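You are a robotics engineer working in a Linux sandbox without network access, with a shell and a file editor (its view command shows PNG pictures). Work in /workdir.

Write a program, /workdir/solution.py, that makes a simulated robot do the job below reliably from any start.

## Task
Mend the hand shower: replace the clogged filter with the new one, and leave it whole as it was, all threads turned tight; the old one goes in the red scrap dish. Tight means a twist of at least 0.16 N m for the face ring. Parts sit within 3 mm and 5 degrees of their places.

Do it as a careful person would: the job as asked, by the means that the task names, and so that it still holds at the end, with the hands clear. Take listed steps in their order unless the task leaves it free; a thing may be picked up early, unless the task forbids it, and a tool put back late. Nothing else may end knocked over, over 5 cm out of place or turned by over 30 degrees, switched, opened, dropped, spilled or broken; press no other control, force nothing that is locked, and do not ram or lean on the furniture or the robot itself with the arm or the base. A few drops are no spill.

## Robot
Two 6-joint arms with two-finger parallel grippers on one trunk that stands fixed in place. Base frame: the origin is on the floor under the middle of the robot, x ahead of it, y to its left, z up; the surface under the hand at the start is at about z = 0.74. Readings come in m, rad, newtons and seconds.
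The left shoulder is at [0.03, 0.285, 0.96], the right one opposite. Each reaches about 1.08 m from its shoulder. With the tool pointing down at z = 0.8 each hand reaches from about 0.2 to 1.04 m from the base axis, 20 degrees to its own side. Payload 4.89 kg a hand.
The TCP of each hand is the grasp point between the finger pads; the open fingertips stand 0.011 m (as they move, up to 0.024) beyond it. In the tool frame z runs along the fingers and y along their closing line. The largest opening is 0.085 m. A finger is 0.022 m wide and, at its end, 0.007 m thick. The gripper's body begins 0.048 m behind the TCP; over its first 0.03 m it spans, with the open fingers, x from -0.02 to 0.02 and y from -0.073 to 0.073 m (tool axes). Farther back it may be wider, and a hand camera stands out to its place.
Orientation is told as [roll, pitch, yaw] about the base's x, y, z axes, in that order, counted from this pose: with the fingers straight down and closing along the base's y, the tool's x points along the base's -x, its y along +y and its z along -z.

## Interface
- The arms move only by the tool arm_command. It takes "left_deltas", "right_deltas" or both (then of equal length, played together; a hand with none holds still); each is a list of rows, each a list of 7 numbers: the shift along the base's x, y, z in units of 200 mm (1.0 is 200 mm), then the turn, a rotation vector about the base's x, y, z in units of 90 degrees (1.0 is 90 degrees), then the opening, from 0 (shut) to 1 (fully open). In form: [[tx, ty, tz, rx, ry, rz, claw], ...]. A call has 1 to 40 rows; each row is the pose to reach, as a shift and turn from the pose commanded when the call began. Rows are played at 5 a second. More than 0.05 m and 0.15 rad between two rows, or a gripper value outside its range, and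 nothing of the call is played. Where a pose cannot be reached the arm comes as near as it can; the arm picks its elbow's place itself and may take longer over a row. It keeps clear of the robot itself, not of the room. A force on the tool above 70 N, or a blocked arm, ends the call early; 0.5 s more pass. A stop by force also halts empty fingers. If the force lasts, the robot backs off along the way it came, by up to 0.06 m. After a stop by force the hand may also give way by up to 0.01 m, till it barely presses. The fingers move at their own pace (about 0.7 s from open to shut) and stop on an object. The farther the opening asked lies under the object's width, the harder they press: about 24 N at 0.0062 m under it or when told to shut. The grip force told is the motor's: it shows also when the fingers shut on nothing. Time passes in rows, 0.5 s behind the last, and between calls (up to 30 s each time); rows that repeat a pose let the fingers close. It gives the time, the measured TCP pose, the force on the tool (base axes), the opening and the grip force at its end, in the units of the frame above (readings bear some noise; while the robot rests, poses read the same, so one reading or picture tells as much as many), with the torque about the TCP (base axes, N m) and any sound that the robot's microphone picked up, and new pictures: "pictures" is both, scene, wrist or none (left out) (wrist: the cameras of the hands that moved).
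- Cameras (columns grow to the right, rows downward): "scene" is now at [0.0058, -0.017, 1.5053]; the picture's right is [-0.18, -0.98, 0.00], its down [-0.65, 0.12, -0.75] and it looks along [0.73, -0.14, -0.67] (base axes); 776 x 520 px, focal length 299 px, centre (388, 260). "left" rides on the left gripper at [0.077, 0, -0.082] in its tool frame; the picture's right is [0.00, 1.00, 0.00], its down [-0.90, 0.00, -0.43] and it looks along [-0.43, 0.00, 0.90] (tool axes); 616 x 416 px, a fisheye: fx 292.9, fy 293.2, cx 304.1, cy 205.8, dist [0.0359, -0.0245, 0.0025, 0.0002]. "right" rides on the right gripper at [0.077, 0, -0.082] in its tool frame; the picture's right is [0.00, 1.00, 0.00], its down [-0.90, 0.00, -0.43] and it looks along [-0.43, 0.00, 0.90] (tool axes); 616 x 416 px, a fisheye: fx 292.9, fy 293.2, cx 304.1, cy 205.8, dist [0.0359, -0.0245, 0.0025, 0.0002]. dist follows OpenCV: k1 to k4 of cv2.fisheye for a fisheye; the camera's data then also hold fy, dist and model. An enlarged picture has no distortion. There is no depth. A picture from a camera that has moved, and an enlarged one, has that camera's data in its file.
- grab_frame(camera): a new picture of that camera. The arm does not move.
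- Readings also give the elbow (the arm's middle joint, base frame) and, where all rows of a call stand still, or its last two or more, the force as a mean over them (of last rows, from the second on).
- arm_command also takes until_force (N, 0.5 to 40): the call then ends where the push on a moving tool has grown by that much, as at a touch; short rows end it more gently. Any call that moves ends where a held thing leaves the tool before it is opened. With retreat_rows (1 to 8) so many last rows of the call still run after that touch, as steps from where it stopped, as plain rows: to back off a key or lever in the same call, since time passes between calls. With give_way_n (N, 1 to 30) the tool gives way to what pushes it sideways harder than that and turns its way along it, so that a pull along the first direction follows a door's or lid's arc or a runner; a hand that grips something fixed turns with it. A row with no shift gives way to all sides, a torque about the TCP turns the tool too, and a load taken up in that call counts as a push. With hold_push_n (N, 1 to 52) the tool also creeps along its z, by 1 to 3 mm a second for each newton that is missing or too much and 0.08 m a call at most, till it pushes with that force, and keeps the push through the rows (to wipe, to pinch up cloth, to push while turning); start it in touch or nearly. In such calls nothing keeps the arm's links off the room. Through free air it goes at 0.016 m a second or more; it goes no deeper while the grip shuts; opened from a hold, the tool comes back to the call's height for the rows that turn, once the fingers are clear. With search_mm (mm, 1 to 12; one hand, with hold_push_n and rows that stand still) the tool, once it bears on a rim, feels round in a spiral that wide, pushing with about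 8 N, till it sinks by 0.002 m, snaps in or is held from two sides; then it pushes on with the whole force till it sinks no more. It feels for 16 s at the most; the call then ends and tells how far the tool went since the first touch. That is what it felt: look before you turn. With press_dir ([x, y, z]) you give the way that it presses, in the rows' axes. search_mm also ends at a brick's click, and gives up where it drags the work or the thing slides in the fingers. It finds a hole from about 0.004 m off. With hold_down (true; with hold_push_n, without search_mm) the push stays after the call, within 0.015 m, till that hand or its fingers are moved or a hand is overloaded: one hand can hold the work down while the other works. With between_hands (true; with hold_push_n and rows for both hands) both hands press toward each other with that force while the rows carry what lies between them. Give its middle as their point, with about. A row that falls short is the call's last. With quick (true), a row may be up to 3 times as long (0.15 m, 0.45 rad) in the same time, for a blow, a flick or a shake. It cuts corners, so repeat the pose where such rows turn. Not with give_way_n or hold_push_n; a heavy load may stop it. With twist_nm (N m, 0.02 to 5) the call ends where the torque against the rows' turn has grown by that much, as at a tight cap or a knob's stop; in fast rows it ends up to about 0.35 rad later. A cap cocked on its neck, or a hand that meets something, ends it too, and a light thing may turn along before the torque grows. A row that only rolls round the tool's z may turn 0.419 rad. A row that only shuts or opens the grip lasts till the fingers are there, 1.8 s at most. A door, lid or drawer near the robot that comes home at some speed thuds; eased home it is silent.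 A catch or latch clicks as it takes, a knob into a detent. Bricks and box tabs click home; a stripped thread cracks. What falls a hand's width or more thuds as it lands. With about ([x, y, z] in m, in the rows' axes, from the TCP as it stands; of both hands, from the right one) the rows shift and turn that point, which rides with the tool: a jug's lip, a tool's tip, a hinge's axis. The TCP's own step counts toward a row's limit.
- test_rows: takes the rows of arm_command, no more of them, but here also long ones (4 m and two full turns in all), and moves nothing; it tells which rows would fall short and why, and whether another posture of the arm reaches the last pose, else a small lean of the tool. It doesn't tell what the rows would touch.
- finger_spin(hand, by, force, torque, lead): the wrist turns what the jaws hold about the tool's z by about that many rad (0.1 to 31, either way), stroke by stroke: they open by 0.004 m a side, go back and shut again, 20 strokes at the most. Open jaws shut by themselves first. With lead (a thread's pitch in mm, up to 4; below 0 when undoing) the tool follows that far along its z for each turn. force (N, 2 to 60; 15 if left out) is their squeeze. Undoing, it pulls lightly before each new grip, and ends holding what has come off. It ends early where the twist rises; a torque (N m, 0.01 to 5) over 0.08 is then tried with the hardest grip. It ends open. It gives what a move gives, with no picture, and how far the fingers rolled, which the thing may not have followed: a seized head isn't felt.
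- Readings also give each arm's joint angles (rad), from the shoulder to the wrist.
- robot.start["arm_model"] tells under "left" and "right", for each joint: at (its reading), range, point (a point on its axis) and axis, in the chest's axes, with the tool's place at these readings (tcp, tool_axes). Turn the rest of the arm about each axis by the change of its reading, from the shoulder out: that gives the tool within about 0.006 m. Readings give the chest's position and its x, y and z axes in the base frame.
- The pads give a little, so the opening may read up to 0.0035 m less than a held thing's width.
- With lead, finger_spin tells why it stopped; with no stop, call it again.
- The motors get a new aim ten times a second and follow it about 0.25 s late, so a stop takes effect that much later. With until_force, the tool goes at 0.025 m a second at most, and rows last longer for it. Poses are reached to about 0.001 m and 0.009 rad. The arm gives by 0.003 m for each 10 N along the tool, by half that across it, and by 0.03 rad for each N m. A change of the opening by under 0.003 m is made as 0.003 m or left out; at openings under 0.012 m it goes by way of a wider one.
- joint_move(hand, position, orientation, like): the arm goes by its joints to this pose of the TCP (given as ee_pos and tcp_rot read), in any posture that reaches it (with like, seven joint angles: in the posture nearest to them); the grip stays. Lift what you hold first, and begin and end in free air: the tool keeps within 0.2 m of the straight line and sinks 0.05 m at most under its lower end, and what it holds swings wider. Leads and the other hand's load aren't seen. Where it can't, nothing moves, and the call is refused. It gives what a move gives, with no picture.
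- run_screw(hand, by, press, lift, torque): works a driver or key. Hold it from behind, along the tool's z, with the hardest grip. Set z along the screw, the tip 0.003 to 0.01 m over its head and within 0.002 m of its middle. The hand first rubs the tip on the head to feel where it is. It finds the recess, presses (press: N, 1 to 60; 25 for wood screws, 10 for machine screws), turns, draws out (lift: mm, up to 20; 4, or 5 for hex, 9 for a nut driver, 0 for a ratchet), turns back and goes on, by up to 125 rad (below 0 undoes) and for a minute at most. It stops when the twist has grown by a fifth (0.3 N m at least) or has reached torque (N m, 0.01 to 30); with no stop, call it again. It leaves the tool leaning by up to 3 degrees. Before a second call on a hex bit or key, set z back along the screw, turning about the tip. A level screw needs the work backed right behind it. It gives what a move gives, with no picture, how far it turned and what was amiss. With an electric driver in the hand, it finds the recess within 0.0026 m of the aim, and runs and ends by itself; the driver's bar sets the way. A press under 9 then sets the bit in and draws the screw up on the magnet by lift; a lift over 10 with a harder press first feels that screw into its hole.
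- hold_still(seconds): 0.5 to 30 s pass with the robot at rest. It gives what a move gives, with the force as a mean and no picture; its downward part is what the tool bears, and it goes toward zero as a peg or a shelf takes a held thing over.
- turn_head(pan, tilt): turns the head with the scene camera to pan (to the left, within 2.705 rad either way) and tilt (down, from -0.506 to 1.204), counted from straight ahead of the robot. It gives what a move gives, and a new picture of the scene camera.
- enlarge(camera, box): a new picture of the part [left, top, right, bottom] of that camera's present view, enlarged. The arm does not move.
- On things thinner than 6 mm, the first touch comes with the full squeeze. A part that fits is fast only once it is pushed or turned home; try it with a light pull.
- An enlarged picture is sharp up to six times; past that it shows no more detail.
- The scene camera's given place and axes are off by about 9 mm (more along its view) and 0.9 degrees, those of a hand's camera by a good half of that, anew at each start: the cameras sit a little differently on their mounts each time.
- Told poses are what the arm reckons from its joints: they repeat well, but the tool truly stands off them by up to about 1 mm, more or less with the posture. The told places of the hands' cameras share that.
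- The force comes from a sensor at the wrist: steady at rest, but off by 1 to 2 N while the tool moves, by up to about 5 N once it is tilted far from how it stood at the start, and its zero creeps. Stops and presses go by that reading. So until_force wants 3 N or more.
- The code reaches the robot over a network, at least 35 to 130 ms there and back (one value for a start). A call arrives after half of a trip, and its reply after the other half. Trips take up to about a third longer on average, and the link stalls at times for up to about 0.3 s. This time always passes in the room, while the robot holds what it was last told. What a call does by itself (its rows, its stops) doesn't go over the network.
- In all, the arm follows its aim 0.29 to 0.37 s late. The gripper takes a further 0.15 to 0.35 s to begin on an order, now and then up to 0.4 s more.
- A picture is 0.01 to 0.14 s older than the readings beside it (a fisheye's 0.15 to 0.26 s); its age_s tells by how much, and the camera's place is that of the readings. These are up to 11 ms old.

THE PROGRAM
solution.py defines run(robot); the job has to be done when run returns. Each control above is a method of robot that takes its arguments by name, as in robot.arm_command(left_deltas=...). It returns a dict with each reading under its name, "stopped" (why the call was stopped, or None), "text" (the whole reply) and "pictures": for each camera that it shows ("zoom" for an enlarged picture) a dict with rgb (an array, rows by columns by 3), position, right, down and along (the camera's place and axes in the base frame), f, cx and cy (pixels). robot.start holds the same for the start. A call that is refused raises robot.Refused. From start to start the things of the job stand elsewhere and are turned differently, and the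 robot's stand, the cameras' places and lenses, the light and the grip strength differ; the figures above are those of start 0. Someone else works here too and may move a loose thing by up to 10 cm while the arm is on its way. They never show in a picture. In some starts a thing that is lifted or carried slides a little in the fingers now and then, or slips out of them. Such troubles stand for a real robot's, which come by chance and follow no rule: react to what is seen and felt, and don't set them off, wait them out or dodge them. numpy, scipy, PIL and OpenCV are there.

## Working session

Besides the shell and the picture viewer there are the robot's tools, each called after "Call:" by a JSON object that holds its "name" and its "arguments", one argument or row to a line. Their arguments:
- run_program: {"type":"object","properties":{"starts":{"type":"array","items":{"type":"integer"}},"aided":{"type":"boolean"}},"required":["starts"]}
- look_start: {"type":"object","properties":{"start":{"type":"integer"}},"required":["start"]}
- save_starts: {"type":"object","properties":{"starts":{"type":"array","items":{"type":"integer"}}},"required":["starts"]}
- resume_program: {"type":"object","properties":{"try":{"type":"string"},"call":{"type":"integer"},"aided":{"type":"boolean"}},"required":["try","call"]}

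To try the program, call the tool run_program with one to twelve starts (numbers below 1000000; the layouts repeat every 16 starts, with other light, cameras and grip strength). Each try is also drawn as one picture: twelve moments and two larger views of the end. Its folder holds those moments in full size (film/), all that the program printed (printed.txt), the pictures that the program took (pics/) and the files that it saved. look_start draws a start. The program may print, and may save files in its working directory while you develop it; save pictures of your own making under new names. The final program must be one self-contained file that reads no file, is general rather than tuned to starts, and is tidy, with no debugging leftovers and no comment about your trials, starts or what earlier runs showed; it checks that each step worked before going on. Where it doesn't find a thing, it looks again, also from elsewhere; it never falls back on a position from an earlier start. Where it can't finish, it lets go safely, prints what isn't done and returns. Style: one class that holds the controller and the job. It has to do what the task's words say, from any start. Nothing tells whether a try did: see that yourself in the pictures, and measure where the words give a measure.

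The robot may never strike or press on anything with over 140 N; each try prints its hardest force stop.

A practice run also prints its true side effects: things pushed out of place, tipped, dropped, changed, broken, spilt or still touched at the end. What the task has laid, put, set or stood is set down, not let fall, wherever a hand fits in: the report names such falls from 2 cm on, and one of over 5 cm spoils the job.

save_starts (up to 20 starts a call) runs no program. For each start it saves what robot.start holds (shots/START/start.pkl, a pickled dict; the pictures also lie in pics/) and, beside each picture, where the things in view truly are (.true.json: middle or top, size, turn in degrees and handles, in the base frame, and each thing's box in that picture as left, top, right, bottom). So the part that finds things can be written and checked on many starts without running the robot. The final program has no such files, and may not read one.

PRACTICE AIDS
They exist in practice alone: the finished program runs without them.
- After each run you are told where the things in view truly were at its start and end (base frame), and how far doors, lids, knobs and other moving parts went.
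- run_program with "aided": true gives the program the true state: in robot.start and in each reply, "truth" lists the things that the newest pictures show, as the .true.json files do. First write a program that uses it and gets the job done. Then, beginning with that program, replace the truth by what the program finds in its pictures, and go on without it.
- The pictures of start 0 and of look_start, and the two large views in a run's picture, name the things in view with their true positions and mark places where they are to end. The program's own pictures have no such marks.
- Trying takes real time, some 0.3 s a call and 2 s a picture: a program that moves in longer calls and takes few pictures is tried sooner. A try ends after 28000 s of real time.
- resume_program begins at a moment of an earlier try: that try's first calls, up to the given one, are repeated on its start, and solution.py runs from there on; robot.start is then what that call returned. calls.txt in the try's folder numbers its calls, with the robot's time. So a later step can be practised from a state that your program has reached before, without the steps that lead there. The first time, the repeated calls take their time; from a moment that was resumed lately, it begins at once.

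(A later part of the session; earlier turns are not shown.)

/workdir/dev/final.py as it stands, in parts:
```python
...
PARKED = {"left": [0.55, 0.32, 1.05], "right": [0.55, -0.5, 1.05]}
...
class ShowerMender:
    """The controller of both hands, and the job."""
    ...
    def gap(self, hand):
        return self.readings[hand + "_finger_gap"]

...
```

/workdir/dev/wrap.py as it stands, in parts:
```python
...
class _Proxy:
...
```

```bash
cd /workdir && grep -n -E "> put_on new|> put_on spray|^[0-9]+ mount|> scrap_old|> withdraw" runs/025_start39/log.txt | cut -c1-250; awk '/> put_on new/{f=1} f' runs/025_start39/log.txt | sed -n 1,22p | cut -c1-130
cat > dev/restore.py <<'EOF'


def restore(robot, mounts, **state):
    p = _Proxy(robot)
    s = dict(robot.start)
    s['pictures'] = {c: robot.grab_frame(camera=c)['pictures'][c] for c in ('scene', 'left', 'right')}
    p.start = s
    m = ShowerMender(p)
    m.mount_errors = {k: np.array(v) for k, v in mounts.items()}
    for h in PARKED:
        m.opening[h] = m.gap(h) if s[h + '_grasp_force'] < 10 else 0.0
    for k, v in state.items(): setattr(m, k, v)
    return m
EOF
```

```text
256:163 > put_on new filter
300:185 > put_on spray plate
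494:317 > scrap_old_filter
560:347 > withdraw
163 > put_on new filter
163  > hold_shower (0.0720,0.9200)
163  > pick left new filter
163   > approach left new filter
164    . l 277.9 [630.5, -52.7, 860.3] [-0.002, 0.0, -1.568] F [-0.6, 0.3, -0.4] Tz -0.01 g 0.0565 
165    . l 281.0 [851.2, 124.0, 860.0] [0.0, -0.005, -0.363] F [-0.6, -0.4, -0.4] Tz 0.01 g 0.0605 
166    pic enlarge left
166    = find_part new filter [0.8468 0.0942 0.786  0.0025 0.015 ]
167    . l 282.6 [846.8, 93.9, 859.6] [0.0, -0.005, -0.391] F [-0.5, 0.3, -0.5] Tz 0.01 g 0.0605 
168    pic enlarge left
168    = find_part new filter [ 0.847   0.0939  0.7862 -0.      0.0123]
168   < approach [0.8476 0.0937 0.785  0.     0.    ]
169   . l 284.0 [846.8, 93.4, 821.7] [0.0, -0.005, -0.391] F [-0.2, 0.1, -0.1] Tz 0.01 g 0.0605 
170   . l 286.3 [846.9, 93.5, 796.3] [0.0, -0.005, -0.391] F [-0.5, -0.1, 0.2] Tz 0.02 g 0.0605 
171   pic enlarge left
171   = find_part new filter [0.8472 0.0941 0.7851 0.0007 0.0119]
172   . l 287.7 [847.1, 94.3, 797.5] [-0.003, 0.003, -0.4] F [-0.5, -0.1, 0.0] Tz 0.0 g 0.0605 
173   . l 289.4 [847.1, 94.3, 797.6] [-0.003, 0.003, -0.4] F [-0.3, 0.0, 0.2] Tz 0.0 g 0.0395 
173  > carry left [ 0.6305 -0.0525]
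174   . l 292.3 [847.0, 94.3, 839.3] [-0.003, 0.003, -0.4] F [-0.4, -0.3, -0.8] Tz 0.0 g 0.0395 
174   > measure_held left
175    pic enlarge left
```

```bash
cd /workdir && wc -l dev/final.py && sed -n 1,360p dev/final.py
```

```text
1031 dev/final.py
"""Mends the hand shower: swaps its clogged filter for the new one and scraps the old one.

The right hand brings the shower to where both hands reach and holds it by the handle. The left hand
takes the head apart and builds it up again. The right hand then lays the shower back and puts the
clogged filter in the red dish.

A hand's pose is [x, y, z, roll, pitch, yaw]. A round part's "face" is the middle of its top and its
lean, [x, y, z, lean about x, lean about y]. Points within a face are complex numbers.
A step that raises InterruptedError is begun anew; RuntimeError ends the job.
"""
from collections import namedtuple
from contextlib import suppress

import cv2
import numpy as np
from scipy import ndimage
from scipy.optimize import least_squares
from scipy.signal import fftconvolve
from scipy.spatial.transform import Rotation

# The robot and its table.
TABLE = 0.740
TRAVEL = TABLE + 0.12
FULL_GAP = 0.085
TOOL_DOWN = np.diag([-1.0, 1.0, -1.0])
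ARM_BASES = {"left": np.array([0.06, 0.42]), "right": np.array([0.06, -0.42])}
PARKED = {"left": [0.55, 0.32, 1.05], "right": [0.55, -0.5, 1.05]}
PATCHES = np.array([[x, y] for x in (0.84, 0.58) for y in (-0.15, 0.15, -0.45)])
BENCH = np.array([0.63, -0.05])
SIDEWAYS = -np.pi / 2
ATTEMPTS = 12

# The shower. A part is gripped depth under its top, and fitted is the height of that top on the head.
# An edge is a circle's radius, its drop under the top, and the arc that shows, in degrees from the camera.
Part = namedtuple("Part", "name width height depth fitted edges least_score")
ROUND, NEAR_SIDE = 180, 55
FILTER_EDGES = ((0.01985, 0.0, ROUND), (0.0059, 0.0, ROUND))
HELD_FILTER_EDGES = ((0.0195, 0.0, ROUND), (0.0059, 0.0, ROUND), (0.0198, 0.0395, NEAR_SIDE))
RING_EDGES = ((0.0239, 0.0, ROUND), (0.0289, 0.0, ROUND))
RING = Part("face ring", 0.0585, 0.017, 0.0135, TABLE + 0.0505, RING_EDGES, 0.64)
PLATE = Part("spray plate", 0.046, 0.0165, 0.0105, TABLE + 0.0525, None, None)
OLD = Part("clogged filter", 0.040, 0.040, 0.0105, TABLE + 0.048, FILTER_EDGES, 0.55)
NEW = OLD._replace(name="new filter")
CUP = Part("filter cup", 0.052, 0.036, None, TABLE + 0.036, ((0.0205, 0.0012, ROUND), (0.0254, 0.0, ROUND)), 0.55)
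HANDLE = Part("handle", 0.0243, 0.025, None, TABLE + 0.025, None, None)
NOZZLES = np.concatenate([0.006 * k * np.exp(2j * np.pi * np.arange(6 * k) / (6 * k)) for k in (1, 2, 3)])
RING_TIGHT = TABLE + 0.0433
THREAD_LEAD = 0.0024 / (2 * np.pi)
STROKE = (-3.05, -0.155)
FINAL_TWIST = 0.34

# Where parts wait, from the bench; and the right hand's holds, as distance from the head and pitch.
WAITING = {RING: (-0.085, 0.175), PLATE: (0.01, 0.2), OLD: (-0.095, 0.045), NEW: (0.025, 0.1)}
CARRY_REACH, FAR_HOLD, NEAR_HOLD = 0.097, (0.125, 0.8), (0.072, 0.92)

# How far a face may differ from its guess, as standard deviations.
FLAT, FREE = np.array([1, 1, 1e-5, 1e-4, 1e-4]), np.array([1, 1, 0.01, 0.05, 0.05])


def tool_axes(pose):
    return Rotation.from_euler("xyz", pose[3:]).as_matrix() @ TOOL_DOWN


def fingertip(gap):
    """How far the fingertips stand beyond the TCP at an opening."""
    return np.interp(gap, [0.024, 0.04, 0.047, 0.059, 0.067, 0.085], [0.0235, 0.0222, 0.0209, 0.0185, 0.0166, 0.0103])


def outward(hand, place):
    """The yaw away from a hand's arm towards a place, and the pitch with which the hand still reaches it."""
    way = place[:2] - ARM_BASES[hand]
    return np.arctan2(way[1], way[0]), -np.arcsin(np.clip((np.linalg.norm(way) - 0.885) / 0.2, 0.0, 0.65))


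def direction(angle):
    return np.array([np.cos(angle), np.sin(angle)])


def wrapped(angle):
    return (angle + np.pi) % (2 * np.pi) - np.pi


def apart(one, other):
    """The distance between two places, seen from above."""
    return np.linalg.norm(np.subtract(one[:2], other[:2]))


def level_face(place, height):
    return np.array([place[0], place[1], height, 0.0, 0.0])


def face_axes(face):
    return Rotation.from_rotvec([face[3], face[4], 0.0]).as_matrix()


def face_from(middle, normal):
    lean = np.array([-normal[1], normal[0]])
    return np.r_[middle, lean / np.sinc(np.arccos(min(normal[2], 1.0)) / np.pi)]


def lowered(face, drop):
    return np.r_[face[:3] - drop * face_axes(face)[:, 2], face[3:]]


def from_face(face, spots):
    return face[:3] + np.stack([spots.real, spots.imag], -1) @ face_axes(face)[:, :2].T


def onto_face(face, eye, rays):
    """The points of a face at which rays from the eye meet it."""
    axes = face_axes(face)
    origin, rays = (eye - face[:3]) @ axes, rays @ axes
    hits = origin - rays * (origin[2] / rays[:, 2:])
    return hits[:, 0] + 1j * hits[:, 1]


def camera_axes(view):
    return np.column_stack([view["right"], view["down"], view["along"]])


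def remounted(view, error):
    """The view with its camera shifted and turned by error, which is given in the camera's own axes."""
    axes = camera_axes(view)
    right, down, along = (axes @ Rotation.from_rotvec(error[3:]).as_matrix()).T
    return dict(view, position=view["position"] + axes @ error[:3], right=right, down=down, along=along)


def at_height(view, face, height):
    """The place on the line of sight to a face that has the given height."""
    sight = face[:3] - view["position"]
    return view["position"] + sight * (height - view["position"][2]) / sight[2]


def project(view, points):
    x, y, z = np.moveaxis((np.asarray(points) - view["position"]) @ camera_axes(view), -1, 0)
    if view.get("model") == "fisheye":
        radius = np.hypot(x, y) + 1e-12
        angle = np.arctan2(radius, z)
        scale = angle * np.polyval([*view["dist"][::-1], 1.0], angle ** 2) / radius
    else:
        scale = 1.0 / np.maximum(z, 1e-4)
    return np.stack([view["cx"] + view["f"] * scale * x, view["cy"] + view.get("fy", view["f"]) * scale * y], -1)


def sample(view, points):
    """The logarithms of the colours at a 2-D array of points, and which of the points are in the picture."""
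    u, v = np.moveaxis(project(view, points).astype(np.float32), -1, 0)
    rows, cols = view["log"].shape[:2]
    inside = (u >= 0) & (v >= 0) & (u <= cols - 1) & (v <= rows - 1)
    return cv2.remap(view["log"], u, v, cv2.INTER_LINEAR, borderMode=cv2.BORDER_REPLICATE), inside


def with_logs(view, reference=0.0):
    return dict(view, log=np.log(view["rgb"].astype(np.float32) + 8) - reference)


def table_colour(view):
    """The colour of the table's near side, against which a camera's other colours are told."""
    spots = np.linspace(-0.12, 0.12, 20)[:, None] + 1j * np.linspace(-0.6, 0.6, 80)
    colour, inside = sample(with_logs(view), from_face(level_face(BENCH, TABLE), spots))
    return np.median(colour[inside], 0)


def grid(half, step):
    ticks = np.arange(-round(half / step), round(half / step) + 1) * step
    return ticks[:, None] + 1j * ticks[None, :]


def peaks(score, spacing, least, count=None):
    """Indices of the local maxima of score, the best first."""
    rows, cols = np.nonzero((score == ndimage.maximum_filter(score, spacing)) & (score > least))
    order = np.argsort(-score[rows, cols])[:count]
    return rows[order], cols[order]


def find_nozzles(view, face, half):
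    """Rays to the nozzles of a spray plate within half of a face, and their places on the plate; or None."""
    step = 0.0004
    spots = grid(half + 0.022, step)
    grey = sample(view, from_face(face, spots))[0].mean(2)
    dark = cv2.GaussianBlur(grey, (0, 0), 3.5) - cv2.GaussianBlur(grey, (0, 0), 1.75)
    dx, dy = np.gradient(dark)
    (dxx, dxy), dyy = np.gradient(dx), np.gradient(dy, axis=1)
    at = peaks(np.where(dxx * dyy - dxy ** 2 > 0.17 * (dxx + dyy) ** 2, dark, 0), 7, 0.03)
    dots = spots[at] - step * (dx[at] / dxx[at] + 1j * dy[at] / dyy[at])
    votes = np.zeros(spots.shape)
    votes[at] = 1
    basis = np.column_stack([np.ones(len(NOZZLES)), NOZZLES.real, NOZZLES.imag])
    best, most = None, 27
    for scale in (1.0, 0.93, 1.08, 0.86, 1.16):
        radius = np.abs(grid(0.025, step)) / scale
        rings = np.cos(2 * np.pi * radius / 0.006) * (radius > 0.003) * (radius < 0.021)
        patterns = scale * np.outer(np.exp(1j * np.radians(np.arange(0, 60, 3))), NOZZLES)
        for centre in spots[peaks(fftconvolve(votes, rings, "same"), 7, 12, 4)]:
            near = dots[np.abs(dots - centre) < 0.026]
            misses = np.abs(centre + patterns[..., None] - near).min(2)
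            model = centre + patterns[np.minimum(misses, 0.002).sum(1).argmin()]
            for reach in (0.002, 0.0015, 0.0008):
                match = near[np.abs(model[:, None] - near).argmin(1)]
                good = np.abs(match - model) < reach
                model = basis @ np.linalg.lstsq(basis[good], match[good], rcond=None)[0]
            if good.sum() > most:
                best, most = (from_face(face, match[good]) - view["position"], NOZZLES[good]), good.sum()
    return best


def nozzle_misses(face, eye, rays, places):
    """How far the rays pass from the nozzles of a plate at face, however it is turned."""
    hits = onto_face(face, eye, rays)
    turn = np.vdot(places, hits)
    misses = hits - places * turn / abs(turn)
    return np.r_[misses.real, misses.imag]


def circle_scores(view, face, half, edges):
    """Points within half of a face, and how well the picture's edges run round each, from -1 to 1."""
    step = 0.0005
    radii = [radius for radius, _, arc in edges if arc == ROUND]
    spots = grid(half + max(radii) + 0.002, step)
    colour, inside = sample(view, from_face(face, spots))
    dx, dy = np.gradient(cv2.GaussianBlur(colour, (0, 0), 1.0), axis=(0, 1))
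    slopes = ((dx + 1j * dy) ** 2).mean(2)
    disc = grid(max(radii) + 0.002, step)
    bands = [np.exp(-0.5 * ((np.abs(disc) - radius) / 0.0004) ** 2) for radius in radii]
    kernel = np.mean([band / band.sum() for band in bands], 0) * np.exp(-2j * np.angle(disc))
    scores = fftconvolve(inside * slopes / (np.abs(slopes) + 0.015 ** 2), kernel, "valid").real
    margin = (len(spots) - len(scores)) // 2
    return spots[margin:margin + len(scores), margin:margin + len(scores)], scores


def edge_rays(view, face, edge, reach):
    """Rays to the strongest change of colour within reach of one of a part's edges."""
    radius, drop, arc = edge
    plane = lowered(face, drop)
    spokes = np.exp(2j * np.pi * np.arange(360) / 360)
    offsets, step = np.linspace(-1.5 * reach, 1.5 * reach, 61, retstep=True)
    colour, inside = sample(view, from_face(plane, np.outer(spokes, radius + offsets)))
    colour = np.exp(colour - colour.mean((1, 2), keepdims=True))
    slope = ndimage.gaussian_filter(colour, (1.2, 0.00012 / step, 0), (0, 1, 0), mode=("wrap", "nearest", "nearest"))
    slope = np.linalg.norm(slope[:, 10:-10], axis=2) / step
    offset = offsets[10 + slope.argmax(1)]
    side = np.degrees(np.abs(np.angle(spokes / complex(*(view["position"] - face[:3])[:2]))))
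    good = inside.all(1) & (slope.max(1) > 100) & (np.abs(offset) < 0.97 * reach) & (side <= arc)
    return (from_face(plane, spokes * (radius + offset)) - view["position"])[good][::3]


def solve_face(misses, start, guess, spread):
    """The face that makes the misses small, with outliers counting little."""
    def terms(face):
        scaled = misses(face) / 0.00015
        return np.r_[0.5 * np.sign(scaled) * np.sqrt(np.log1p(scaled ** 2)), (face - guess) / spread]
    return least_squares(terms, start, x_scale=[0.001, 0.001, 0.001, 0.02, 0.02]).x


def fit_edges(view, guess, edges, spread):
    face = guess
    for reach in (0.0012, 0.0007, 0.0005):
        found = [(edge_rays(view, face, edge, reach), *edge[:2]) for edge in edges]
        face = solve_face(lambda trial: np.concatenate([
            np.abs(onto_face(lowered(trial, drop), view["position"], rays)) - radius for rays, radius, drop in found
        ]), face, guess, spread)
    return face


def shows_filter(view, face, part):
    """Whether a face is as plain as a filter's top, and brown or white as that filter is."""
    colour = sample(view, from_face(face, np.outer(NOZZLES[6:18], [0.8, 1.25])))[0]
    red, _, blue = np.median(colour, axis=(0, 1))
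    return colour.mean(2).std() < 0.32 and (red - blue > 0.3) == (part == OLD)


def find_part(view, part, guesses, half, spread=FREE, least=None, edges=None):
    """The face of a part within half of one of the guessed faces, or None."""
    if part == PLATE:
        for guess in guesses:
            found = find_nozzles(view, guess, half)
            if found:
                return solve_face(lambda face: nozzle_misses(face, view["position"], *found), guess, guess, spread)
        return None
    least, edges, candidates = least or part.least_score, edges or part.edges, []
    for guess in guesses:
        spots, scores = circle_scores(view, guess, half, edges)
        at = peaks(scores, 9, 0.35, 4)
        candidates += [(score, np.r_[from_face(guess, spot), guess[3:]]) for score, spot in zip(scores[at], spots[at])]
    for _, start in sorted(candidates, key=lambda candidate: -candidate[0])[:8]:
        face = fit_edges(view, start, edges, spread)
        if circle_scores(view, face, 0.0005, edges)[1].max() > least:
            if part not in (OLD, NEW) or shows_filter(view, face, part):
                return face
    return None


def find_standing(view, part, patch):
    """The face of a part that stands on a patch of the table, or None."""
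    return find_part(view, part, [level_face(patch, TABLE + part.height + 0.002)], 0.16, FLAT)


def shows_handle(view, head, heading):
    """Above 1 where the strip from head along heading has streaky chrome and then a grey grip on green."""
    along = np.r_[direction(heading), 0.0]
    axis = np.r_[head[:2], TABLE + HANDLE.height / 2] + np.linspace(0.055, 0.13, 76)[:, None] * along
    across = np.cross(along, axis[50] - view["position"])
    across *= HANDLE.width / 2 / np.linalg.norm(across)
    colour, inside = sample(view, axis[:, None] + np.linspace(-1.7, 1.7, 41)[:, None] * across)
    green = (colour[45:, :, 1] - colour[45:, :, 0]).mean(0)
    contrast = min(green[:8].mean(), green[-8:].mean()) - green[9:-9].mean()
    chrome = colour[:22, 10:-10].mean(2)
    streaks = np.abs(np.diff(chrome, axis=1)).mean() - np.abs(np.diff(chrome, axis=0)).mean()
    return inside.all() * contrast / 0.022 * np.clip(streaks / 0.04, 0, 1)


def find_heading(view, head):
    """The direction from the shower's head along its handle, or None."""
    headings = np.radians(np.arange(-180, 180))
    scores = [shows_handle(view, head, heading) for heading in headings]
    return headings[np.argmax(scores)] if max(scores) > 1 else None


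def find_dish(view, place, half):
    """The middle of a red dish within half of a place, or None."""
    step = 0.002
    spots = grid(half + 0.07, step)
    colour, inside = sample(view, from_face(level_face(place, TABLE + 0.022), spots))
    red = ndimage.binary_opening(inside & (colour[..., 0] - colour[..., 1] > 0.75), iterations=2).astype(np.uint8)
    if red.sum() < 500:
        return None
    hull = cv2.fillConvexPoly(np.zeros_like(red), cv2.convexHull(cv2.findNonZero(red)), 1)
    room = ndimage.distance_transform_edt(np.pad(hull, 1))[1:-1, 1:-1] * step
    middle = spots[room > room.max() - step].mean()
    return place[:2] + [middle.real, middle.imag] if 0.04 < room.max() < 0.08 else None


class ShowerMender:
    """The controller of both hands, and the job."""

    def __init__(self, robot):
        self.robot = robot
        self.readings = robot.start
        self.aim = {hand: np.r_[robot.start[hand + "_ee_pos"], robot.start[hand + "_tcp_rot"]] for hand in PARKED}
        self.opening = dict.fromkeys(PARKED, FULL_GAP)
        self.first_views = dict(robot.start["pictures"])
        self.first_poses = {hand: pose.copy() for hand, pose in self.aim.items()}
        self.table_colours = {camera: table_colour(view) for camera, view in self.first_views.items()}
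        self.mount_errors = {}
        self.held = dict.fromkeys(PARKED)
        self.in_tool = {}      # the middle and the normal of each held part's face, in tool axes
        self.places = {}       # where the top of each loose part was last seen
        self.taken_spots = []
        self.blocked = 0       # how often the fingers have met something on their way down in this step
        self.top = PLATE       # what the shower's head shows from above
        self.head = None
        self.heading = SIDEWAYS
        self.home = None
        self.hold = None
        self.dish = None

    # Moving and feeling

    def pose(self, hand):
        pose = np.r_[self.readings[hand + "_ee_pos"], self.readings[hand + "_tcp_rot"]]
```

```bash
cd /workdir && sed -n 360,720p dev/final.py
```

```text
        pose = np.r_[self.readings[hand + "_ee_pos"], self.readings[hand + "_tcp_rot"]]
        pose[5] = self.aim[hand][5] + wrapped(pose[5] - self.aim[hand][5])
        return pose

    def gap(self, hand):
        return self.readings[hand + "_finger_gap"]

    def push(self, hand):
        """The upward force on the tool."""
        return self.readings[hand + "_contact_force"][2]

    def twist(self, hand):
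        return self.readings[hand + "_wrist_torque"][2]

    def move(self, hand, to=(), z=None, pitch=None, yaw=None, gap=None, step=0.03, turn=0.14, rest=0, **stops):
        """Moves straight to a pose, keeping what isn't given. Tells whether one of the stops ended the move."""
        start = self.aim[hand]
        goal = start.copy()
        goal[:len(to)] = to
        for index, value in ((2, z), (4, pitch), (5, yaw)):
            if value is not None:
                goal[index] = value
        if gap is not None:
            self.opening[hand] = min(gap, FULL_GAP)
        way = goal - start
        count = int(max(np.linalg.norm(way[:3]) / step, np.abs(way[3:]).sum() / turn)) + 1
        path = [start + way * k / count for k in range(1, count + 1)] + [goal] * rest
        stopped = None
        while path and not stopped:
            origin = self.aim[hand]
            poses = [pose for pose in path[:40] if abs(pose[5] - origin[5]) < 3.0]
            path = path[len(poses):]
            rows = [np.r_[(pose[:3] - origin[:3]) / 0.2,
                          Rotation.from_matrix(tool_axes(pose) @ tool_axes(origin).T).as_rotvec() / (np.pi / 2),
                          self.opening[hand] / FULL_GAP].tolist() for pose in poses]
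            self.readings = self.robot.arm_command(**{hand + "_deltas": rows}, **stops)
            self.aim[hand] = poses[-1]
            stopped = self.readings["stopped"]
            if "out of reach" in self.readings["text"]:
                self.aim[hand], path = self.pose(hand), []
        if stopped:
            reached = self.pose(hand)
            if "row's line" in stopped and way[:3].any():
                reached = start + way * np.clip((reached - start)[:3] @ way[:3] / (way[:3] @ way[:3]), 0, 1)
            self.aim[hand] = reached
        self.check_grip(hand, stopped or "")
        if stopped and "asked" not in stopped:
            raise InterruptedError(f"the {hand} hand was {stopped}")
        return bool(stopped)

    def check_grip(self, hand, stopped):
        part = self.held[hand]
        if part and ("left the tool" in stopped or self.gap(hand) < max(part.width - 0.015, 0.012)):
            self.held[hand] = None
            if part == HANDLE:
                self.hold = None
            else:
                self.places[part] = np.r_[self.pose(hand)[:2], TABLE + part.height]
            raise InterruptedError(f"the {part.name} slipped out of the fingers")

    def settle(self, hand, to):
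        """Goes the last bit to a pose, reckoned from the pose reached rather than the one aimed at."""
        goal = np.r_[to, self.aim[hand][len(to):]]
        self.aim[hand] = self.pose(hand)
        self.move(hand, goal, rest=2)
        if np.linalg.norm((goal - self.pose(hand))[:3]) > 0.004:
            raise InterruptedError(f"the {hand} hand fell short")

    def rise(self, hand):
        if self.aim[hand][2] < TRAVEL - 0.001:
            self.move(hand, z=TRAVEL, step=0.02)

    def park(self, hand):
        if np.linalg.norm(self.aim[hand][:3] - PARKED[hand]) > 0.01:
            self.rise(hand)
            self.move(hand, [*PARKED[hand], 0.0, 0.0, 0.0], gap=FULL_GAP, step=0.04)

    def close_on(self, hand, part):
        self.move(hand, gap=0.0, rest=1)
        if abs(self.gap(hand) - part.width) > 0.004:
            self.move(hand, gap=part.width + 0.025)
            raise InterruptedError(f"the fingers did not close on the {part.name}")

    def release(self, hand, part):
        self.held[hand] = None
        self.move(hand, gap=part.width + 0.016)

    def touch_down(self, hand, drop):
        """Lowers the hand till it touches, which should be after drop. Returns how much earlier it was."""
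        goal = self.pose(hand)[2] - drop
        touched = drop > 0.008 and self.move(hand, z=goal + 0.007, step=0.004, until_force=6)
        if not touched:
            self.move(hand, z=goal - 0.007, step=0.0015, until_force=4)
        return self.pose(hand)[2] - goal

    def feel_round(self, hand):
        """Feels round under a light push till the held part sinks off the rim that it bears on."""
        self.readings = self.robot.arm_command(**{hand + "_deltas": [[0.0] * 7] * 5}, hold_push_n=8, search_mm=2)
        self.aim[hand] = self.pose(hand)
        self.check_grip(hand, self.readings["stopped"] or "")

    # Looking

    def look(self, camera, point=None, radius=None):
        """A new picture; with a point, an enlarged one of what lies within radius of it."""
        if point is None:
            view = self.robot.grab_frame(camera=camera)["pictures"][camera]
        else:
            first, point = self.first_views[camera], np.array(point[:3])
            if camera in PARKED:
                now, then = self.pose(camera), self.first_poses[camera]
                point = then[:3] + tool_axes(then) @ tool_axes(now).T @ (point - now[:3])
            size = np.array(first["rgb"].shape[1::-1])
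            half = np.clip(first["f"] * radius / np.linalg.norm(point - first["position"]), 40, size[1] / 2 - 2)
            middle = np.clip(project(first, point), half, size - half)
            box = np.r_[middle - half, middle + half].astype(int).tolist()
            view = self.robot.enlarge(camera=camera, box=box)["pictures"]["zoom"]
        return remounted(with_logs(view, self.table_colours[camera]), self.mount_errors.get(camera, np.zeros(6)))

    def calibrate(self, hand):
        """Finds how a hand's camera really sits, from the spray plate's nozzles seen from several poses."""
        face, sightings = level_face(self.head, PLATE.fitted), []
        self.rise(hand)
        for dx, dy, up, yaw in ((0, 0, 0.11, 0.0), (0, 0, 0.05, 0.0), (-0.04, 0.03, 0.06, -0.8),
                                (0.04, 0.03, 0.08, -2.3), (0, 0, 0.05, -2.3), (0, 0, 0.05, SIDEWAYS)):
            self.move(hand, face[:3] + [dx, dy, up], pitch=0.0, yaw=yaw, gap=FULL_GAP, rest=3)
            view = self.look(hand, face, 0.05)
            found = find_nozzles(view, face, 0.025)
            if found is None:
                raise InterruptedError("the spray plate is not where it was")
            sightings.append((view, found[0] @ camera_axes(view), found[1]))

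        def terms(unknowns):
            error, plate = unknowns[:6], unknowns[6:]
            views = [remounted(view, error) for view, _, _ in sightings]
            misses = [nozzle_misses(plate, view["position"], rays @ camera_axes(view).T, places)
                      for view, (_, rays, places) in zip(views, sightings)]
            return np.r_[np.concatenate(misses) / 0.0003, error[:3] / 0.005, error[3:] / 0.01,
                         (plate[2] - PLATE.fitted) / 0.0001]

        fit = least_squares(terms, np.r_[np.zeros(6), face], x_scale=0.001)
        if fit.fun.std() > 1.5:
            raise InterruptedError("the shower moved while it was looked at")
        self.mount_errors[hand], self.head = fit.x[:6], fit.x[6:8]

    def search(self, near):
        """Yields pictures of the table, each with the middle of its patch: from the head, then from the hands."""
        patches = sorted(PATCHES, key=lambda patch: apart(patch, near))
        for second_look in (False, True):
            self.first_views["scene"] = self.robot.turn_head(pan=-0.1, tilt=0.75)["pictures"]["scene"]
            for patch in patches:
                self.park("left")
                if second_look or not self.held["right"]:
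                    self.clear_right_hand()
                yield self.look("scene", [*patch, TABLE + 0.03], 0.2), patch
        for patch in patches:
            hand = "left" if patch[1] > 0 else "right"
            self.park("right" if hand == "left" else "left")
            self.rise(hand)
            self.move(hand, [patch[0] - 0.04, patch[1], TABLE + 0.21, 0.0, 0.0, 0.0], gap=FULL_GAP, rest=3)
            view = self.look(hand, [*patch, TABLE + 0.03], 0.2)
            self.park(hand)
            yield view, patch

    def leads(self, known, finder):
        """Yields places at which a thing may be: the known one, then those that the finder sees in a search."""
        if known is not None:
            yield known
        for view, patch in self.search(PATCHES[0] if known is None else known):
            found = finder(view, patch)
            if found is not None:
                yield found

    # The shower

    def find_head(self, view, place, half=0.16):
        return find_part(view, self.top, [level_face(place, self.top.fitted)], half, FLAT)

    def spot_shower(self, head):
        """The shower's head and heading as the right hand sees them near a place; None for what isn't seen."""
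        for close in (True, False):
            view = self.look("right", [*self.aim["right"][:2], TABLE + 0.03], 0.13) if close else self.look("right")
            face = self.find_head(view, head, 0.05 if close else 0.14)
            heading = None if face is None else find_heading(view, face)
            if heading is not None:
                break
        return face, heading

    def locate_shower(self):
        """Brings the right hand over the shower, in line with its handle."""
        self.park("left")
        for lead in self.leads(self.head, self.find_head):
            head, heading = lead[:2], self.heading
            for _ in range(4):
                self.rise("right")
                over = head + 0.05 * direction(heading)
                self.move("right", [*over, TABLE + 0.145, 0.0, 0.0, heading], gap=FULL_GAP, rest=2)
                face, seen = self.spot_shower(head)
                if face is None:
                    break
                steady = seen is not None and apart(face, head) < 0.012 and abs(seen - heading) < 0.12
                head, heading = face[:2], wrapped(heading + 2.0) if seen is None else seen
                if steady:
                    self.head, self.heading = head, heading
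                    return
        raise RuntimeError("the hand shower was not found")

    def move_shower(self, head, heading):
        """Carries the shower by its handle till its head and heading are the given ones."""
        self.let_go_of_shower()
        self.locate_shower()
        if apart(self.head, head) < 0.015 and abs(self.heading - heading) < 0.1:
            return
        grip = np.r_[self.head + CARRY_REACH * direction(self.heading), TABLE + 0.002 + fingertip(HANDLE.width)]
        self.move("right", grip[:2], z=grip[2] + 0.045, yaw=self.heading, gap=0.055, rest=1)
        touched = self.move("right", grip, step=0.008, rest=1, until_force=8)
        view, across = self.look("right"), direction(self.heading + np.pi / 2)
        shifts = np.linspace(-0.012, 0.012, 13)
        if touched or max(shows_handle(view, self.head + shift * across, self.heading) for shift in shifts) < 1:
            raise InterruptedError("the handle is not between the fingers")
        self.settle("right", grip)
        self.close_on("right", HANDLE)
        self.held["right"] = HANDLE
        self.home = self.home or (self.head, self.heading)
        try:
            self.move("right", z=grip[2] + 0.031, step=0.01)
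            self.move("right", head + CARRY_REACH * direction(heading), yaw=heading, step=0.025, rest=1)
            self.move("right", z=grip[2] + 0.008, step=0.005)
            self.move("right", z=grip[2] - 0.004, step=0.002, until_force=5)
        finally:
            self.heading = self.aim["right"][5]
            self.head = self.aim["right"][:2] - CARRY_REACH * direction(self.heading)
        self.let_go_of_shower()
        self.locate_shower()
        if apart(self.head, head) > 0.02 or abs(self.heading - heading) > 0.15:
            raise InterruptedError("the shower is not where it was laid")

    def let_go_of_shower(self):
        if self.held["right"] == HANDLE:
            self.held["right"] = self.hold = None
            self.move("right", gap=0.052)

    def clear_right_hand(self):
        self.let_go_of_shower()
        self.park("right")

    def hold_shower(self, hold):
        """Has the right hand hold the shower at the bench, leaning away from the head."""
        if self.hold == hold:
            return
        if self.hold is None:
            self.move_shower(BENCH, SIDEWAYS)
            if "right" not in self.mount_errors:
                self.calibrate("right")
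                self.locate_shower()
        self.let_go_of_shower()
        reach, pitch = hold
        height = TABLE + 0.002 + fingertip(HANDLE.width) * np.cos(pitch) + 0.011 * np.sin(pitch)
        grip = np.r_[self.head + reach * direction(self.heading), height]
        self.move("right", z=max(self.aim["right"][2], height + 0.03))
        self.move("right", [*grip[:2], height + 0.03, 0.0, pitch, self.heading], gap=0.05)
        if self.move("right", grip, step=0.008, until_force=8):
            raise InterruptedError("the fingers met something beside the handle")
        self.settle("right", grip)
        self.close_on("right", HANDLE)
        self.held["right"], self.hold = HANDLE, hold
        try:
            if "left" not in self.mount_errors:
                self.calibrate("left")
            self.measure_head()
        except InterruptedError:
            self.let_go_of_shower()
            raise

    def see_on_head(self, part, heights):
        """Looks at the head with the left hand. Returns the picture and the part's face there, or None."""
        if apart(self.aim["left"], self.head) > 0.02:
            self.rise("left")
            self.move("left", self.head, pitch=0.0, yaw=SIDEWAYS)
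        self.move("left", [*self.head, TABLE + 0.098, 0.0, 0.0, SIDEWAYS], step=0.015, rest=2)
        view = self.look("left", [*self.head, part.fitted], 0.045)
        return view, find_part(view, part, [level_face(self.head, height) for height in heights], 0.012, least=0.45)

    def measure_head(self):
        """Checks that the head lies level and shows what it should, and notes where its axis is."""
        view, face = self.see_on_head(self.top, [self.top.fitted])
        if face is None or abs(face[2] - self.top.fitted) > 0.0025 or np.hypot(*face[3:]) > 0.05:
            raise InterruptedError(f"the {self.top.name} does not show level in its place")
        self.head = at_height(view, face, self.top.fitted)[:2]

    # Loose parts

    def obstacles(self, part):
        """Place, radius and top of what else is known to lie on the table."""
        things = [(place, other.width / 2 + 0.003, place[2]) for other, place in self.places.items() if other != part]
        things += [(self.head + reach * direction(self.heading), 0.015, HANDLE.fitted) for reach in np.arange(0.04, 0.18, 0.02)]
        things += [(self.head, 0.03, self.top.fitted)]
        return things + ([] if self.dish is None else [(self.dish, 0.095, TABLE + 0.025)])

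    def free_spot(self, part):
        spots = [WAITING[part]] + [(x, y) for y in (0.1, 0.19, 0.28, 0.37) for x in (0.01, -0.09)]
        others = [place for other, place in self.places.items() if other != part] + self.taken_spots
        for spot in BENCH + np.array(spots):
            if all(apart(spot, other) > 0.075 for other in others):
                return spot
        raise RuntimeError(f"there is no room to set down the {part.name}")

    def grasp_turn(self, hand, part):
        """The yaw and pitch with which the hand reaches a part and its fingers keep clear of other things."""
        place = self.places[part]
        yaw, pitch = outward(hand, place)
        if apart(place, self.head) < 0.02 and self.hold:
            return SIDEWAYS, 0.0
        if pitch < -0.1:
            return yaw, pitch
        if hand == "left" and apart(place, ARM_BASES[hand]) < 0.8:
            yaw = SIDEWAYS

        def crowding(turn):
            fingers = [place[:2] + side * (part.width / 2 + 0.02) * direction(yaw + turn + np.pi / 2) for side in (-1, 1)]
            return sum(max(0.0, radius + 0.02 - apart(finger, other))
                       for finger in fingers for other, radius, _ in self.obstacles(part))

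        turns = sorted((0.0, 0.8, -0.8, 1.4, -1.4), key=crowding)
        return yaw + turns[self.blocked % len(turns)], pitch

    def spot(self, hand, part):
        """The face of a part as the hand's camera sees it near its last place, or None."""
        place = self.places[part]
        view = close = self.look(hand, place, 0.065)
        heights = [TABLE + part.height, TABLE + part.height + 0.005]
        face = find_part(close, part, [level_face(place, height) for height in [place[2], *heights]], 0.035)
        if face is None and apart(place, self.head) < 0.05:
            perched = [level_face(self.head, part.fitted + up) for up in np.arange(0.0, 0.032, 0.004)]
            face = find_part(close, part, perched, 0.02, least=0.53)
        if face is None:
            view = self.look(hand)
            face = find_part(view, part, [level_face(place, height) for height in heights], 0.14)
        if face is not None and np.hypot(*face[3:]) < 0.05:
            for height in [*heights, part.fitted]:
                if abs(face[2] - height) < 0.0025:
                    return level_face(at_height(view, face, height), height)
        return face

    def approach(self, hand, part):
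        """Hovers over a part, ready to grasp it, following it if it has moved. Returns its face."""
        for lead in self.leads(self.places.get(part), lambda view, patch: find_standing(view, part, patch)):
            self.places[part] = lead[:3]
            for _ in range(4):
                place = self.places[part]
                if hand == "left" and place[1] < self.head[1] - 0.03 and apart(place, self.head) > 0.04:
                    self.clear_right_hand()
                yaw, pitch = self.grasp_turn(hand, part)
                self.rise(hand)
                self.move(hand, [*place[:2], TRAVEL, 0.0, pitch, yaw], gap=part.width + 0.02, rest=2)
                face = self.spot(hand, part)
                if face is None:
                    break
                self.places[part] = face[:3]
                if apart(face, place) < 0.012:
                    return face
```

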